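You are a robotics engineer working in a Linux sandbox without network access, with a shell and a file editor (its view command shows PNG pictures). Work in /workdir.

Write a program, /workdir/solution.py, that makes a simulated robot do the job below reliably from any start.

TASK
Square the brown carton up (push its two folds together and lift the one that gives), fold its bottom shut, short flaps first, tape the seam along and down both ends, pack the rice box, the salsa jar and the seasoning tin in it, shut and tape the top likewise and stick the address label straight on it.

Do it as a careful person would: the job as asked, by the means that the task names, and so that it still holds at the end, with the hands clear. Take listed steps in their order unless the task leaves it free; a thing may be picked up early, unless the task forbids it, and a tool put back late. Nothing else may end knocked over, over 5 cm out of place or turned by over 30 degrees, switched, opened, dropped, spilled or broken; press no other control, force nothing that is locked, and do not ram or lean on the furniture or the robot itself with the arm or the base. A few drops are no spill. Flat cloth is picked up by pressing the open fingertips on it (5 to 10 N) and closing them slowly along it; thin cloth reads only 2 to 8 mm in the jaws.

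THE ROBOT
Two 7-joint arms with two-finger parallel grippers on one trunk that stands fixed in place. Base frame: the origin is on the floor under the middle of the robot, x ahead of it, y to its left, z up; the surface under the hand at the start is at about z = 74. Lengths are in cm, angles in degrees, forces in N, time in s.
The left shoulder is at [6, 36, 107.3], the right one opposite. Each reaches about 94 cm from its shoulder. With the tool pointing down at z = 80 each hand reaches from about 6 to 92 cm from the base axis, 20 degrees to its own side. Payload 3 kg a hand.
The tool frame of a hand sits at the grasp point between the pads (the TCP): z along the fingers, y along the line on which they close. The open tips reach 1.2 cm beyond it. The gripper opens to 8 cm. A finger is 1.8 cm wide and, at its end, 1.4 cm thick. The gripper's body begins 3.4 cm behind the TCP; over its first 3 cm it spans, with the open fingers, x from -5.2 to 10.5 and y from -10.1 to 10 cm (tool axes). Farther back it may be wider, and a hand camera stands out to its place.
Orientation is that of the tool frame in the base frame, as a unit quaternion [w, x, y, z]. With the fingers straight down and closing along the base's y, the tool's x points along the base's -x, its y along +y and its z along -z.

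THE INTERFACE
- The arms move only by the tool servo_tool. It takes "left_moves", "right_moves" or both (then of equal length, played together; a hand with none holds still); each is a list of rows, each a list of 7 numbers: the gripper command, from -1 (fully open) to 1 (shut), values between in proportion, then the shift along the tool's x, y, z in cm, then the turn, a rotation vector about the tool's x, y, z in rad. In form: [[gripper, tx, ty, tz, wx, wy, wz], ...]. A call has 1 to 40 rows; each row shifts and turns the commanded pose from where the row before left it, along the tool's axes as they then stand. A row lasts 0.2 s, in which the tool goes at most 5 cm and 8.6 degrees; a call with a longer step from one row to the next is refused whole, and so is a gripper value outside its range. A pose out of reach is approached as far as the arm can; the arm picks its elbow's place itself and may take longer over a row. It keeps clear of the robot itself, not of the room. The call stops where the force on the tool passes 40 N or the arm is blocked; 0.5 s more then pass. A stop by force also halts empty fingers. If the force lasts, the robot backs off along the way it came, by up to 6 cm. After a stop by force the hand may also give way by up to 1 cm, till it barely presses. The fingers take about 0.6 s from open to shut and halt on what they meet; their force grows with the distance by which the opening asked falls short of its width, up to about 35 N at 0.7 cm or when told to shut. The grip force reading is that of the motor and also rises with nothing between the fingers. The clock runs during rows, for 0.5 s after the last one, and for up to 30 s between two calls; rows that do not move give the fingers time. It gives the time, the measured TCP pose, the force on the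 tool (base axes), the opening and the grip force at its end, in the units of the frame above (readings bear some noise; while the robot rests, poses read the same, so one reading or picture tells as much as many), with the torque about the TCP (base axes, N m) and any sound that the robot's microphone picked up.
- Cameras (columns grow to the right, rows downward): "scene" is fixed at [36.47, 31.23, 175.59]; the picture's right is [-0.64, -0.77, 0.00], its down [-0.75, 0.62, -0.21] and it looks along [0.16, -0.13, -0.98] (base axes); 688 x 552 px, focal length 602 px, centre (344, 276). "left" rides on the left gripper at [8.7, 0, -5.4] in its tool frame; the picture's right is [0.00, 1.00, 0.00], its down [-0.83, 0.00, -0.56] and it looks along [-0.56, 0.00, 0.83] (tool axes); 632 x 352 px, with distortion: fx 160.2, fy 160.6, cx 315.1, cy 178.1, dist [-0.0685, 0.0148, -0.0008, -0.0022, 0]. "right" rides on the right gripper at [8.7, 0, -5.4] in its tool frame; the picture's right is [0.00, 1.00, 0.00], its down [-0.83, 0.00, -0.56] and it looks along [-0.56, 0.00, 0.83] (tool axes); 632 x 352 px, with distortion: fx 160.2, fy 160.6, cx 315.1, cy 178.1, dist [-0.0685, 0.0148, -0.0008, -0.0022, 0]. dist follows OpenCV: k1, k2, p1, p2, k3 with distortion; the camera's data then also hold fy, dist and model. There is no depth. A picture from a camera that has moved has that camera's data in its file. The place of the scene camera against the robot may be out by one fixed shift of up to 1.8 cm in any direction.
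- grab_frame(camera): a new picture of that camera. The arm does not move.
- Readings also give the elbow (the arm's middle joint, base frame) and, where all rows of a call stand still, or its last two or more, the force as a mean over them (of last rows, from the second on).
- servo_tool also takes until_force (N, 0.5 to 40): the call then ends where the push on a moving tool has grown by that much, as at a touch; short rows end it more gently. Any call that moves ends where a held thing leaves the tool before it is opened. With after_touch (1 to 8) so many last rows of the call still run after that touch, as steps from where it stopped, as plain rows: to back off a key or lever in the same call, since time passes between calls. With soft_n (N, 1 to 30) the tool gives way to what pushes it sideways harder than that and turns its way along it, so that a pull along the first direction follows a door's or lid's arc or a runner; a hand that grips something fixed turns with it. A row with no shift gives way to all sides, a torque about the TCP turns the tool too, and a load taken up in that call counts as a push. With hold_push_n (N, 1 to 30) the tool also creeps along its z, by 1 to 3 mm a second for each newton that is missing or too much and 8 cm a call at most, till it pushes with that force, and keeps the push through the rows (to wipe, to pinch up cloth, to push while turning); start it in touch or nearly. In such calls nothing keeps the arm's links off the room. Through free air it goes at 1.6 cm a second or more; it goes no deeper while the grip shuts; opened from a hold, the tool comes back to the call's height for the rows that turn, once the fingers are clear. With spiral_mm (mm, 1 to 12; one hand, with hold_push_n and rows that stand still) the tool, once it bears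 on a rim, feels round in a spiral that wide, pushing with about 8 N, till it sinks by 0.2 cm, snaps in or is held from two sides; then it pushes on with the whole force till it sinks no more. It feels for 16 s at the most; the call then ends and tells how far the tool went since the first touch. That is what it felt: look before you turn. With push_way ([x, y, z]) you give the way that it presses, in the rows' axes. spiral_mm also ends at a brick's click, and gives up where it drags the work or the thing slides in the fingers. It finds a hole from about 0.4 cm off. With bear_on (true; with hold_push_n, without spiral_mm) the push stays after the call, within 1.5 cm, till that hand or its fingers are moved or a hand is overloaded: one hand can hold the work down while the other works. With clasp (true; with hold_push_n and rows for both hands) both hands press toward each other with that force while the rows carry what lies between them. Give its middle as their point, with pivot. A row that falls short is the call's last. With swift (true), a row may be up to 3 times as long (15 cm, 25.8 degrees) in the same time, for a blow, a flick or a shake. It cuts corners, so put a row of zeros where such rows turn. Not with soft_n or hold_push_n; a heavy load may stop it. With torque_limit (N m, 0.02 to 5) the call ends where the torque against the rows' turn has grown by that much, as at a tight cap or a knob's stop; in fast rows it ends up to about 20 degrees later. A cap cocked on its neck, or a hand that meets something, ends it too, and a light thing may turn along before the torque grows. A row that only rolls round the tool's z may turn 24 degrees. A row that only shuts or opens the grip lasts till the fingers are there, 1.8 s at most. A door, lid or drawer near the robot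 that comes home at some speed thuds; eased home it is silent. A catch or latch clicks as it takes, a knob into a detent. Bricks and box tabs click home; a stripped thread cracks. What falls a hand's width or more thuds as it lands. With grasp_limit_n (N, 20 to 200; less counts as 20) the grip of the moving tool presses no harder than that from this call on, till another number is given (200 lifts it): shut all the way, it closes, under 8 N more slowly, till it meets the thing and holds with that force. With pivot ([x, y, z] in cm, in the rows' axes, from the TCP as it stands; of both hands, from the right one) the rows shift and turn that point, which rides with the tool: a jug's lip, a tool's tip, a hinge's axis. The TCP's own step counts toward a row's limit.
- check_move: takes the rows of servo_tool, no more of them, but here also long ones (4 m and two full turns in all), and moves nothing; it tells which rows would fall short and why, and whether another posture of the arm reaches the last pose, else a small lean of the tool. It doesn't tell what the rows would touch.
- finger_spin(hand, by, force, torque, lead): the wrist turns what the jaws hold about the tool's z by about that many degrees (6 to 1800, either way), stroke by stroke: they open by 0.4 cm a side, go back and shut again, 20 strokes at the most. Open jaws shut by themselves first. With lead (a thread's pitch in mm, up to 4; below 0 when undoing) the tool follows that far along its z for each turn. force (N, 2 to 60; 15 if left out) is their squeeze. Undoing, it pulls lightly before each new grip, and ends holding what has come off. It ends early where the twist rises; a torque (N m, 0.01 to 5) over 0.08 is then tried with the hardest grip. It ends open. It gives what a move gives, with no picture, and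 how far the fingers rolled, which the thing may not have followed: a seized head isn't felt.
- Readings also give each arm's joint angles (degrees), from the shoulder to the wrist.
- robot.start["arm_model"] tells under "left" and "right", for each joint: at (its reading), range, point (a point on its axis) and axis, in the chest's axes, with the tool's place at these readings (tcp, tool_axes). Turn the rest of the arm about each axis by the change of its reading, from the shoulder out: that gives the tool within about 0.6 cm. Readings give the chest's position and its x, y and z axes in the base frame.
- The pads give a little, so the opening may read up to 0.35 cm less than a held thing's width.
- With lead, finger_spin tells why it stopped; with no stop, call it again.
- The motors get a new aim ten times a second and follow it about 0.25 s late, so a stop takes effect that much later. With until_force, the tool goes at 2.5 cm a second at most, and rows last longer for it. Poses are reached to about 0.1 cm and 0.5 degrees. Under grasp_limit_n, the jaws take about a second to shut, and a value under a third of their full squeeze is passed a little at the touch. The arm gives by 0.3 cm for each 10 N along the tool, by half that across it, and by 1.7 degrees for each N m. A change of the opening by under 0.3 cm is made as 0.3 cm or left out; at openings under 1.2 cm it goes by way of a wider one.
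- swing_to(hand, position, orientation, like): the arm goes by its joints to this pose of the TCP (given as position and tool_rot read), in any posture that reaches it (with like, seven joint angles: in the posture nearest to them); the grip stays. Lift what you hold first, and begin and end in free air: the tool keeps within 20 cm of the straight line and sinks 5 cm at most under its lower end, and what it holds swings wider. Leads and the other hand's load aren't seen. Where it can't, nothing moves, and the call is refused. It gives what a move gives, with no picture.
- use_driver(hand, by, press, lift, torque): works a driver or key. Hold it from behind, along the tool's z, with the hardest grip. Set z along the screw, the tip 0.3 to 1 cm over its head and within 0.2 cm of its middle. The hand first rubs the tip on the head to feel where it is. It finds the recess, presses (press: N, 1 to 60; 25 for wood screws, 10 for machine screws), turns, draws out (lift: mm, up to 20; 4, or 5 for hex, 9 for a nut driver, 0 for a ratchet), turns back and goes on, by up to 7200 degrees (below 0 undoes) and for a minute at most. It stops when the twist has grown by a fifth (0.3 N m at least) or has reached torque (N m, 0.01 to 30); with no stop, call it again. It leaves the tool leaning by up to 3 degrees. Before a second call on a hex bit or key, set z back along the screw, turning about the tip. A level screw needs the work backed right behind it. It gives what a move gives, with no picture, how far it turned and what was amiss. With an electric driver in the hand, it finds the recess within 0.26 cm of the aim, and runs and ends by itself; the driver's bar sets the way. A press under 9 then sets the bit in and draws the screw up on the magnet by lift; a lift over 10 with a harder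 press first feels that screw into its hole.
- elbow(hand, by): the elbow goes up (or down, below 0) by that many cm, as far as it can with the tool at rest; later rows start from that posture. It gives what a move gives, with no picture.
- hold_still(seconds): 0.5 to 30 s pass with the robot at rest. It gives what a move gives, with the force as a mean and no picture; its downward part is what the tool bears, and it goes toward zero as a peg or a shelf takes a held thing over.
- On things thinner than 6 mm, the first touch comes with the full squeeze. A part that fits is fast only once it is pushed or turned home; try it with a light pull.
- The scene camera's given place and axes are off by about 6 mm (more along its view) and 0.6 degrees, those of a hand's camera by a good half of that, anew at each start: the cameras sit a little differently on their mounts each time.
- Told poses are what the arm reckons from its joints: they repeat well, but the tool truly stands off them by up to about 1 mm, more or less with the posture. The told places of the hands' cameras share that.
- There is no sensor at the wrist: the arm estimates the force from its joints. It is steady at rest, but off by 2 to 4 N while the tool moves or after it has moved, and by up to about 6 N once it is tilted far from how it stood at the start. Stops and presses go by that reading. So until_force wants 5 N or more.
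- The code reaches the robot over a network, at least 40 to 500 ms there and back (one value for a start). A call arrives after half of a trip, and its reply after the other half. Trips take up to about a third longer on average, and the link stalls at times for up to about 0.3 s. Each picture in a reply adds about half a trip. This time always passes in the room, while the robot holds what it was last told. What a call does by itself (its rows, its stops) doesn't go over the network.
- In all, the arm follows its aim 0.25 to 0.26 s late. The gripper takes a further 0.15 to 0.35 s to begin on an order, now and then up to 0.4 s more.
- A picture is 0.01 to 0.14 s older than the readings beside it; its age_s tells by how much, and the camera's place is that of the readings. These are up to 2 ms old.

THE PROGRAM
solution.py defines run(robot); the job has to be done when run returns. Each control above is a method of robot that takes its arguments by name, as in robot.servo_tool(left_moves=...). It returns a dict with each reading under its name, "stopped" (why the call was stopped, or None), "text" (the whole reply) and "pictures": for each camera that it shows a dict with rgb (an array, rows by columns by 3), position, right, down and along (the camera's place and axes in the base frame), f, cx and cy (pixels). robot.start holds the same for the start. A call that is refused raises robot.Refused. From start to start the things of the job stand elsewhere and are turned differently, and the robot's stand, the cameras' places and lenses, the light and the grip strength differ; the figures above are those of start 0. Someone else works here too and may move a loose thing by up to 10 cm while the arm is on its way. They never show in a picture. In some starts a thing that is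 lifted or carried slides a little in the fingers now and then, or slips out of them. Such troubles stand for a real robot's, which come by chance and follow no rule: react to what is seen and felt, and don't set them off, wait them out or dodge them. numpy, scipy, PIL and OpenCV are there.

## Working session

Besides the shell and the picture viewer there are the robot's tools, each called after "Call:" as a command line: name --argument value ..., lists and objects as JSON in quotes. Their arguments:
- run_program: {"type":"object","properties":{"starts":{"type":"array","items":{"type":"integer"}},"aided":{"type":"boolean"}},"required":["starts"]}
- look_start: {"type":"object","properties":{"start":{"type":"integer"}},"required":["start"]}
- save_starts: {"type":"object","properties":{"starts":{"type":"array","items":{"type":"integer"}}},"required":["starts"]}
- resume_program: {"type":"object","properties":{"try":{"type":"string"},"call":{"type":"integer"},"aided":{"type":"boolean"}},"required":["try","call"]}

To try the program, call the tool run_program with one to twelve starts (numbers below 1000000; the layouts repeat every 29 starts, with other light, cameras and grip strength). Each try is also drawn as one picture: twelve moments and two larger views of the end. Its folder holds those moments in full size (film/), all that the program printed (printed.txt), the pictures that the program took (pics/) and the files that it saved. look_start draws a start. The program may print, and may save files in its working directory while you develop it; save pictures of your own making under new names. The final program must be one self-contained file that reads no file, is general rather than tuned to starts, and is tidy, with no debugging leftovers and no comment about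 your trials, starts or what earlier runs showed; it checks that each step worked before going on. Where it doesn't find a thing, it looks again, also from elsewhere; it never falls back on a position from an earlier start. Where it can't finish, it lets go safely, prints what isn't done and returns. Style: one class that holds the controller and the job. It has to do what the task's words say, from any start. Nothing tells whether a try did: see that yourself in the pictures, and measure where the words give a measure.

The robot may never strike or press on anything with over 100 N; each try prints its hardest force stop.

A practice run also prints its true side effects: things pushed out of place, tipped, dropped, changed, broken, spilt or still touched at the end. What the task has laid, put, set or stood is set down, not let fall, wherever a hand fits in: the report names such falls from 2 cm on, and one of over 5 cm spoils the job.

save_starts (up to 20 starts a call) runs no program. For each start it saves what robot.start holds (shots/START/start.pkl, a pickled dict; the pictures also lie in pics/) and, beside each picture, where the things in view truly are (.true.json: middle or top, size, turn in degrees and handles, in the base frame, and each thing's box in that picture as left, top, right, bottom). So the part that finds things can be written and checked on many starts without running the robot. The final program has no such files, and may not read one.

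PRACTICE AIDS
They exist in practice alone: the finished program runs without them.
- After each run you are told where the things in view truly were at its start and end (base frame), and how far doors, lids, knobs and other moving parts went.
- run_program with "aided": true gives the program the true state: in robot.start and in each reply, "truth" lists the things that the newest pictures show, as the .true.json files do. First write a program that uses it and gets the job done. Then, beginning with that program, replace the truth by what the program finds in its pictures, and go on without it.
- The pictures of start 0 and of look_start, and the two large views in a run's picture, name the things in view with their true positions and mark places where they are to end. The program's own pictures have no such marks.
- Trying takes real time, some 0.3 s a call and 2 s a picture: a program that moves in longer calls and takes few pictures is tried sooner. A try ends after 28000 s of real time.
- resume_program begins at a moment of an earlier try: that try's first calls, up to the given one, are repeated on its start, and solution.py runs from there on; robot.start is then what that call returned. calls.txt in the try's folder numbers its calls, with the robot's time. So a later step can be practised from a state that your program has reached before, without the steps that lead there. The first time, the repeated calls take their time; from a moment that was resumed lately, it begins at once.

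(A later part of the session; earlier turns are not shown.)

```bash
cd /workdir; ls; ls runs | tail -15; wc -l src/*.py
```

```text
dev
pics
runs
shots
solution.py
src
start0
086_start53
086_start55
087_start39
088_start58
088_start59
088_start61
088_start67
088_start70
088_start72
088_start73
088_start74
088_start75
088_start76
088_start77
088_start78
  164 src/a_head.py
  103 src/a_models.py
  306 src/b_sight.py
  292 src/b_ways.py
  345 src/c_motion.py
  578 src/d_job.py
 1788 total
```

```bash
cd /workdir; cat src/a_head.py src/b_sight.py
```

```text
"""Erect a carton, tape its bottom, pack it, tape its top and label it.

Lengths are in cm and angles in degrees. A pose is a 4 x 4 matrix, a way is a list of poses, and
a place is (x, y, yaw) on the table.
"""
import collections
import contextlib
import heapq
import itertools
import re
import time
from functools import partial

import cv2
import numpy as np
from scipy.spatial import ConvexHull
from scipy.spatial.transform import Rotation

HANDS = ("left", "right")
SIDE = {"left": 1, "right": -1}
OTHER = {"left": "right", "right": "left"}
X, Y, Z = np.eye(3)
TABLE = 74.0
HIGH = 112.0            # a hand at this height is above everything on the table
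TIP = 1.2               # the fingertips reach this far beyond the TCP
OPEN = 8.0
UNFIT = 20.0            # a plan that costs this much cannot be carried out
AHEAD = np.array([(-1, 0, 20)])     # a half plane (a, b, c) holds the points with ax + by + c < 0


def shift(x=0.0, y=0.0, z=0.0):
    pose = np.eye(4)
    pose[:3, 3] = x, y, z
    return pose


def turn(axis, angle):
    pose = np.eye(4)
    pose[:3, :3] = Rotation.from_rotvec(np.asarray(axis) * np.radians(angle)).as_matrix()
    return pose


def frame(place, z=TABLE):
    return shift(place[0], place[1], z) @ turn(Z, place[2])


def pointing(fingers, camera):
    """The tool's orientation with its fingers and its camera's side along these unit vectors."""
    pose = np.eye(4)
    pose[:3, :3] = np.column_stack([camera, np.cross(fingers, camera), fingers])
    return pose


def at_height(pose, z):
    return shift(z=z - pose[2, 3]) @ pose


def apply(pose, points):
    return np.asarray(points) @ np.swapaxes(pose[..., :3, :3], -1, -2) + pose[..., None, :3, 3]


def wrap(angle, period=360):
    return (angle + period / 2) % period - period / 2


def sin(angle):
    return np.sin(np.radians(angle))


def cos(angle):
    return np.cos(np.radians(angle))


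def stretch(ways, step, angle):
    """Fill in ways that are played together, so that no step or turn is longer than given."""
    filled = {hand: [way[0]] for hand, way in ways.items()}
    for ends in zip(*(zip(way, way[1:]) for way in ways.values())):
        moves = [(b[:3, 3] - a[:3, 3], Rotation.from_matrix(a[:3, :3].T @ b[:3, :3]).as_rotvec())
                 for a, b in ends]
        count = int(np.ceil(max(max(np.linalg.norm(move) / step, np.degrees(np.linalg.norm(spin)) / angle)
                                for move, spin in moves) - 1e-6)) or 1
        shares = np.arange(1, count + 1)[:, None] / count
        for way, (a, _), (move, spin) in zip(filled.values(), ends, moves):
            poses = np.tile(a, (count, 1, 1))
            poses[:, :3, 3] += shares * move
            poses[:, :3, :3] = a[:3, :3] @ Rotation.from_rotvec(shares * spin).as_matrix()
            way.extend(poses)
    return {hand: np.array(way) for hand, way in filled.items()}


def jacobian(tool, points, axes):
    """The tool's shift in metres and its turn, for a turn of each joint."""
    return np.concatenate([np.cross(axes, tool[:, None, :3, 3] - points) / 100, axes], 2)


def stray(poses):
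    """How far a swing through these poses leaves the straight line, as a share of what the robot allows."""
    points = poses[..., :3, 3]
    line = np.linspace(points[..., 0, :], points[..., -1, :], points.shape[-2], axis=-2)
    return np.maximum(np.linalg.norm(points - line, axis=-1).max(-1) / 20, (line[..., 2].min(-1) - points[..., 2].min(-1)) / 5)


def block(pose, low, high):
    """An obstacle: a box between two corners in the axes of a pose."""
    low, high = np.array(low, float), np.array(high, float)
    return np.linalg.inv(pose @ shift(*(low + high) / 2)), (high - low) / 2


def clearance(balls, blocks):
    """The gap between each ball (x, y, z, radius) and the nearest block."""
    gap = np.full(balls.shape[:-1], 99.0)
    for inverse, half in blocks:
        out = np.abs(balls[..., :3] @ inverse[:3, :3].T + inverse[:3, 3]) - half
        gap = np.minimum(gap, np.linalg.norm(np.maximum(out, 0), axis=-1) + np.minimum(out.max(-1), 0))
    return gap - balls[..., 3]


def apart(first, second):
    """The least gap between two sets of balls as they move."""
    a, b = first[:, :, None], second[:, None]
    return (np.linalg.norm(a[..., :3] - b[..., :3], axis=-1) - a[..., 3] - b[..., 3]).min()


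def crowding(gap, wanted):
    """A cost that rises as a gap falls below the wanted one, and rules out an overlap."""
    return 4 * np.clip(1 - gap / wanted, 0, None) ** 2 + UNFIT * (gap < 0)


def cheapest(options):
    """The best of some (choice, costs), or None.

    The costs are iterators, read only as far as needed. The longer the search lasts, the more it
    favours the options that it knows most about.
    """
    heaps = collections.defaultdict(list)
    heaps[0] = sorted((next(costs), index, choice, costs) for index, (choice, costs) in enumerate(options))
    begun = time.process_time()
    while any(heaps.values()) and time.process_time() < begun + 150:
        haste = 0.4 + (time.process_time() - begun) / 12
        depth = min((depth for depth in heaps if heaps[depth]), key=lambda depth: heaps[depth][0][0] - haste * depth)
        total, index, choice, costs = heapq.heappop(heaps[depth])
        if total < UNFIT:
            cost = next(costs, None)
            if cost is None:
                return choice
            heapq.heappush(heaps[depth + 1], (total + cost, index, choice, costs))
    return None


def hand_balls(poses, opening=OPEN, load=()):
    """Balls that fill the gripper, its camera, the wrist and a load at each of the poses."""
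    balls = [(0, y, z, radius) for y in np.linspace(-8.1, 8.1, 7) for z, radius in ((-5.5, 2.1), (-9, 2.5))]
    balls += [(-3.5, 0, -6.5, 1.9), (8.9, 0, -6.8, 2.0), (5, 0, -9, 1.4),
              (0, 0, -14, 4.6), (0, 0, -19, 4.8), (0, 0, -24, 4.8)]
    for side in (1, -1):
        balls += [(0, side * (opening / 2 + out), z, radius)
                  for out, z, radius in ((0.6, 0.3, 0.9), (0.8, -1.0, 0.95), (1.5, -2.4, 1.2))]
    return placed(np.asarray(poses), np.array([*balls, *load]))


def placed(poses, balls):
    centres = apply(poses, balls[:, :3])
    return np.concatenate([centres, np.broadcast_to(balls[:, 3:], centres.shape[:-1] + (1,))], -1)



def project(view, points):
    """The pixels at which a view shows points."""
    local = apply(np.linalg.inv(view["eye"]), np.reshape(points, (-1, 3)))
    x, y = np.clip(local[:, :2] / np.maximum(local[:, 2:], 1e-3), -2.6, 2.6).T
    k1, k2, p1, p2, k3 = view["dist"]
    r2 = x * x + y * y
    gain = 1 + r2 * (k1 + r2 * (k2 + r2 * k3))
    u = view["cx"] + view["f"] * (x * gain + 2 * p1 * x * y + p2 * (r2 + 2 * x * x))
    v = view["cy"] + view["fy"] * (y * gain + 2 * p2 * x * y + p1 * (r2 + 2 * y * y))
    return np.stack([u, v], -1).reshape(np.shape(points)[:-1] + (2,)).astype(np.float32)


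def sample(image, pixels):
    return cv2.remap(image, pixels, None, cv2.INTER_LINEAR)


def rays(view, pixels):
    lens = np.array([[view["f"], 0, view["cx"]], [0, view["fy"], view["cy"]], [0, 0, 1]])
    flat = cv2.undistortPoints(np.float64(pixels).reshape(-1, 1, 2), lens, np.float64(view["dist"]))[:, 0]
    out = np.c_[flat, np.ones(len(flat))] @ view["eye"][:3, :3].T
    return (out / np.linalg.norm(out, axis=1, keepdims=True)).reshape(np.shape(pixels)[:-1] + (3,))


def level(view, points, z):
    """Where the lines of sight to points cross the height z."""
    eye = view["eye"][:3, 3]
    return eye[:2] + (points[:, :2] - eye[:2]) * (z - eye[2]) / np.minimum(points[:, 2:] - eye[2], -1e-3)


def make_view(picture, correction=(0, 0, 0)):
    eye = shift(*np.add(picture["position"], correction))
    eye[:3, :3] = np.column_stack([picture["right"], picture["down"], picture["along"]])
    return dict(picture, eye=eye, rgb=np.float32(picture["rgb"]))


def mount_error(picture, tool):
    """How far a hand's camera sits from its told place, by where the open fingers' dark pads end."""
    view = make_view(picture)
    light = np.log(cv2.GaussianBlur(view["rgb"].mean(2), (0, 0), 0.8) + 20)
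    corners = np.array(PAD_EDGE)
    shares = np.linspace(0.1, 0.9, 9)[:, None, None]
    edge = (corners[:-1] + shares * np.diff(corners, axis=0)).reshape(-1, 3)
    edge = np.r_[edge, edge * (1, -1, 1)]
    outward = np.float32(np.sign(edge[:, 1:2]) * (1.6, 0))
    best = np.zeros(3)
    for step in (0.1, 0.02):
        errors = best + step * np.array(list(itertools.product(range(-11, 12), repeat=3)))
        pixels = project(view, apply(tool, edge - errors[:, None]))
        contrast = sample(light, pixels + outward) - sample(light, pixels - outward)
        best = errors[np.argmax(np.tanh(contrast / 0.7).sum(1))]
    return best


def sight_lines(view):
    """The rays through every fourth pixel."""
    height, width = view["rgb"].shape[:2]
    return rays(view, np.dstack(np.meshgrid(np.arange(1.5, width, 4), np.arange(1.5, height, 4))))


def unhidden(view, balls):
    """Mark what the robot hides, and what lies far off."""
    sight, towards = sight_lines(view), balls[:, :3] - view["eye"][:3, 3]
    spare = (towards ** 2).sum(1) - (balls[:, 3] + 0.4) ** 2
    hidden = (sight @ towards[spare > 4].T > np.sqrt(spare[spare > 4])).any(-1) | (sight[..., 2] > -0.3)
    return dict(view, seen=cv2.resize(np.float32(~hidden), view["rgb"].shape[1::-1]))


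def without(view, things):
    """A view in which some things, given as {model: place}, are hidden."""
    seen = view["seen"].copy()
    for name, place in things.items():
        for points in [SHEET] if name == "leaflet" else [points for _, points in MODELS[name]]:
            cv2.fillConvexPoly(seen, cv2.convexHull(np.int32(project(view, apply(frame(place), points)))), 0)
    return dict(view, seen=seen)


def balanced(view, things, table):
    """A view with its colours scaled so that the grey of the bare table becomes 1."""
    sight = sight_lines(view)
    colours, seen, bare = (cv2.resize(image, sight.shape[1::-1], interpolation=cv2.INTER_AREA)
                           for image in (view["rgb"], view["seen"], without(view, things)["seen"]))
    spots = level(view, view["eye"][:3, 3] + sight.reshape(-1, 3), TABLE)
    inside = (spots @ table[:, :2].T + table[:, 2]).max(1).reshape(seen.shape) < 0
    for region in (bare * inside, seen):
        greys = colours[(region > 0.9) & (sight[..., 2] < -0.6) & (colours.min(2) > 0.78 * colours.max(2))]
        if len(greys) > 50:
            return dict(view, rgb=view["rgb"] / np.float32(np.median(greys[greys.mean(1) > 0.7 * np.median(greys)], 0)))
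    return view


def evidence(rgb, colours):
    """How well each pixel has one of the named colours, from -1 to 1."""
    hue, saturation, brightness = cv2.split(cv2.cvtColor(rgb, cv2.COLOR_RGB2HSV))
    best = np.full_like(hue, -1)
    for colour in colours.split():
        hues, saturations, values = COLOURS[colour]
        value = brightness
        if colour == "silver":      # it is only a little brighter or warmer than the table next to it
            table = np.median(np.r_[rgb[(saturation < 0.2) & (brightness > 0.7)], [(1, 1, 1)]], 0)
            red, green, blue = cv2.split(cv2.GaussianBlur(rgb, (0, 0), 1.5) / table + 0.01)
            value = green * (red / blue) ** 3
        margins = [(saturation - saturations[0]) / 0.1, (saturations[1] - saturation) / 0.1,
                   (value - values[0]) / 0.2, (values[1] - value) / 0.15]
        if hues:
            margins.append((np.ptp(hues) / 2 - np.abs(wrap(hue - np.mean(hues)))) / 4)
        best = np.maximum(best, np.minimum(np.min(margins, 0), 0.2 if colour == "pale" else 1))
    return np.float32(best)


def outlines(view, model, place, z):
    pose = frame(place)
    return [level(view, apply(pose, points), z) for _, points in model]


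def matcher(views, model, places, reach, scale):
    """A function that tells how well a model matches the views, within a reach of these places.

    Each view is laid out flat at the model's top, with `scale` pixels to the cm. The model is painted
    on it part by part, with a rim round it that should have none of the parts' first colours.
    """
    z = TABLE + max(points[:, 2].max() for _, points in model)
    colours, sheets = list(dict(model)), []
    for view in views:
        cover = np.concatenate([np.concatenate(outlines(view, model, place, z)) for place in places])
        low, high = cover.min(0) - reach, cover.max(0) + reach
        xs, ys = np.meshgrid(*(np.arange(a, min(b, a + 120), 1 / scale) for a, b in zip(low, high)))
        pixels = project(view, np.dstack([xs, ys, np.full_like(xs, z)]))
        seen = sample(view["seen"], pixels)
        rgb = sample(view["rgb"], pixels) * (seen > 0)[..., None]
        rim = -np.max([evidence(rgb, colour.split()[0]) for colour in colours], 0)
        weight = 1 / np.sum((view["eye"][:3, 3] - (*places[0][:2], z)) ** 2)
        sheets.append((view, low, weight, seen, [rim * seen, *(evidence(rgb, colour) * seen for colour in colours)]))

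    def match(place):
        """For the rim and for each colour: the evidence in it, the area that is seen, and its whole area."""
        totals = np.zeros((len(colours) + 1, 3))
        for view, low, weight, seen, maps in sheets:
            canvas = np.zeros(seen.shape, np.uint8)
            hulls = [cv2.convexHull(np.int32(np.round((outline - low) * scale * 16)))
                     for outline in outlines(view, model, place, z)]
            cv2.polylines(canvas, hulls, True, 1, int(2 * RIM * scale), shift=4)
            for (colour, _), hull in zip(model, hulls):
                cv2.fillConvexPoly(canvas, hull, colours.index(colour) + 2, shift=4)
            for index, values in enumerate(maps):
                mask = cv2.compare(canvas, index + 1, cv2.CMP_EQ)
                area = weight * cv2.countNonZero(mask)
                totals[index] += area * cv2.mean(values, mask)[0], area * cv2.mean(seen, mask)[0], area
        return totals

    return match


def climb(score, place, steps, rounds):
    """Go uphill from a place, with steps that are halved so many times."""
    place, steps, best = np.array(place, float), np.array(steps, float), score(place)
    for _ in range(rounds):
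        for _ in range(8):
            start = best
            for move in np.r_[np.diag(steps), -np.diag(steps)]:
                value = score(place + move) if move.any() else best
                if value > best:
                    place, best = place + move, value
            if best == start:
                break
        steps /= 2
    return place


def fit(views, name, starts, fine=True):
    """Fit a thing's model to the views from some places: the best place, and its merit up to 1."""
    model = MODELS[name]
    size = np.ptp(np.concatenate([points for _, points in model])[:, :2], axis=0).max()
    lever = 0 if name == "jar" else 115 / size
    stages = [(4 + size / 6, 2 + 16 / size, 0.6 + size / 30, 3), (2.5, 4 + 60 / size, 0.3, 4)]
    if name == "tin" and fine:      # from afar it looks much the same when it stands crosswise
        starts = [starts[0], np.add(starts[0], (0, 0, 90))]
    for reach, scale, step, rounds in stages[:1 + fine]:
        match = matcher(views, model, starts, reach, scale)

        def score(place):
            totals = match(place).sum(0)
            return totals[0] / (totals[2] + 1e-9)

        starts = [climb(score, start, (step, step, step * lever), rounds) for start in sorted(starts, key=score)[-2:]]
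    x, y, yaw = max(starts, key=score)
    totals = match((x, y, yaw))
    rim, body = totals[0], totals[1:].sum(0)
    parts = totals[1:, 0] / (totals[1:, 1] + 0.03 * body[2] + 1e-9)
    merit = (rim[0] / (rim[1] + 1e-9) + body[0] / (body[1] + 1e-9) + parts.min()) / 3
    if any("pale" in colours for colours, _ in model):       # a patch that is merely pale is nothing
        merit = min(merit, 2 * parts.max() - 0.3)
    return np.array([x, y, wrap(yaw)]), merit * min(1, 2.5 * body[1] / (body[2] + 1e-9))


def search(views, name, centre, radius, others, table):
    """Fit a thing from patches within a radius, on the table and clear of others: the best place and its merit."""
    others = {model: place for model, place in others.items() if model != "flat" or name in THINGS}
    views, blocks = [without(view, others) for view in views], blocks_of(others)
    xs, ys = np.meshgrid(*(np.arange(c - radius, c + radius, 0.4) for c in centre[:2]))
    found = []
    for colours, points in MODELS[name]:
        colour = colours.split()[0]
        middle, expected = points.mean(0), cv2.contourArea(cv2.convexHull(np.float32(points[:, :2])))
        patches, tried = [], []
        for view in views if colour != "silver" else ():
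            pixels = project(view, np.dstack([xs, ys, np.full_like(xs, TABLE + middle[2])]))
            mask = evidence(sample(view["rgb"], pixels), colour) * sample(view["seen"], pixels) > 0
            mask = cv2.morphologyEx(np.uint8(mask), cv2.MORPH_CLOSE, np.ones((3, 3), np.uint8))
            _, _, stats, centres = cv2.connectedComponentsWithStats(mask)
            patches += zip(np.abs(np.log(0.16 * stats[1:, 4] / expected)), (xs[0, 0], ys[0, 0]) + 0.4 * centres[1:])
        for misfit, spot in sorted(patches, key=lambda patch: patch[0]):
            out = table @ (*spot, 1)        # only the near edge is sure
            free = (out[0] < 3 and out.max() < 20 and np.linalg.norm(spot) < 115
                    and clearance(np.array([*spot, TABLE + 0.5, 0]), blocks) > 0)
            if free and misfit < 2 and len(tried) < 10 and all(np.linalg.norm(spot - other) > 2 for other in tried):
                tried.append(spot)
                found.append(fit(views, name, [(*spot - apply(turn(Z, yaw), [middle])[0, :2], yaw)
                                               for yaw in YAWS.get(name, range(0, 360, 20))], False))
    if not found:
        return None, -1
    return fit(views, name, [max(found, key=lambda item: item[1])[0]])


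def flat_turn(views, place):
    """0 if the flat carton shows the slots between its flaps left of its middle, else 180."""
    xs, ys = np.meshgrid(np.r_[-12:-6:0.3, 6:12:0.3], np.arange(2, 5, 0.1))
    depths = []
    for yaw in (0, 180):
        points = apply(frame(place) @ turn(Z, yaw), np.dstack([xs, ys, np.full_like(xs, 0.9)]))
        lines = [sample(view["rgb"], project(view, points)).mean((1, 2)) for view in views]
        depths.append(sum(1 - line.min() / np.median(line) for line in lines))
    return 0 if depths[0] > depths[1] else 180


def shows_tape(views, pose, line):
    """Whether each point (x, z) of a line in the carton's frame is more orange than the card on both sides."""
    points = np.array([apply(pose, [(x, y, z) for y in (-1.2, -0.6, 0.6, 1.2, -5.5, -4.5, 4.5, 5.5)]) for x, z in line])
    found = np.zeros(len(line), bool)
    for view in views:
        rgb = sample(view["rgb"], project(view, points)) + 0.02
        tint = np.log(rgb[..., 0] / rgb[..., 2])
        found |= np.median(tint[:, :4], 1) - np.median(tint[:, 4:], 1) > 0.09
    return found.all()


def filling(views, pose):
    """The area in which the open carton shows something other than card."""
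    xs, ys = np.meshgrid(np.arange(-10, 10, 0.25), np.arange(-6.5, 6.5, 0.25))
    areas = []
    for view in views:
        rgb = sample(view["rgb"], project(view, apply(pose, np.dstack([xs, ys, np.full_like(xs, 7.5)]))))
        hue, saturation, brightness = cv2.split(cv2.cvtColor(cv2.GaussianBlur(rgb, (0, 0), 1.2), cv2.COLOR_RGB2HSV))
        other = (np.abs(wrap(hue - np.percentile(hue, 25))) > 5) | (saturation < 0.6 * np.median(saturation))
        areas.append(np.sum(other & (brightness > np.percentile(brightness, 30))) / 16)
    return np.mean(areas)


def table_edge(views, points, angles):
    """The table's edge beyond the points in one of some directions: (direction, distance), or None."""
    best, found = 0.4, None
    for angle in angles:
        local = apply(turn(Z, -angle), points)
        along, out = np.meshgrid(np.linspace(local[:, 1].min() - 12, local[:, 1].max() + 12, 80),
                                 local[:, 0].max() + np.arange(-5, 30, 0.5))
        grid = apply(turn(Z, angle), np.dstack([out, along, np.full_like(out, TABLE)]))
        steps, seen = 0, 0
        for view in views:
            pixels = project(view, grid)
            rgb, shown = np.log(sample(view["rgb"], pixels) + 0.1), sample(view["seen"], pixels) > 0.99
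            shown = shown[:-3] & shown[3:]
            grey = (np.ptp(rgb[:-3], axis=-1) < 0.25) * np.clip(2 - np.abs(rgb[:-3].mean(-1) - 0.1) / 0.27, 0, 1)
            steps += (shown * grey * np.minimum(np.abs(rgb[3:] - rgb[:-3]).max(-1) / 0.3, 1) ** 2).sum(1)
            seen += shown.sum(1)
        scores = np.convolve(steps / (seen + 10), np.ones(3) / 3, "same")
        if scores.max() > best:
            best, found = scores.max(), (angle, out[scores.argmax(), 0] + 0.75)
    return found


def corners_of(things):
    return np.concatenate([apply(frame(place), points) for name, place in things.items() if name != "leaflet"
                           for _, points in MODELS[name]])


def around(things, margin):
    """The half planes that hold some things with a margin."""
    return np.r_[AHEAD, ConvexHull(corners_of(things)[:, :2]).equations - (0, 0, margin)]


def beside(place):
    """The half planes round a patch that is surely table: next to the flat carton, but not on the robot's side."""
    distance = np.linalg.norm(place[:2])
    return np.r_[around({"flat": place}, 8), [(*-place[:2] / distance, distance - 4)]]


def table_of(views, things):
    """The table as half planes, its near edge first; where no edge is seen, the things bound it."""
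    points, views = corners_of(things), [without(view, things) for view in views]
    near = table_edge(views, points, np.degrees(np.arctan2(*-things["flat"][1::-1])) + np.arange(-50, 50))
    if near is None:
        return around(things, 0)
    edges = [table_edge(views, points, [angle]) or (angle, apply(turn(Z, -angle), points)[:, 0].max())
             for angle in near[0] + np.arange(0, 360, 90)]
    return np.array([(cos(angle), sin(angle), -distance) for angle, distance in edges])
```

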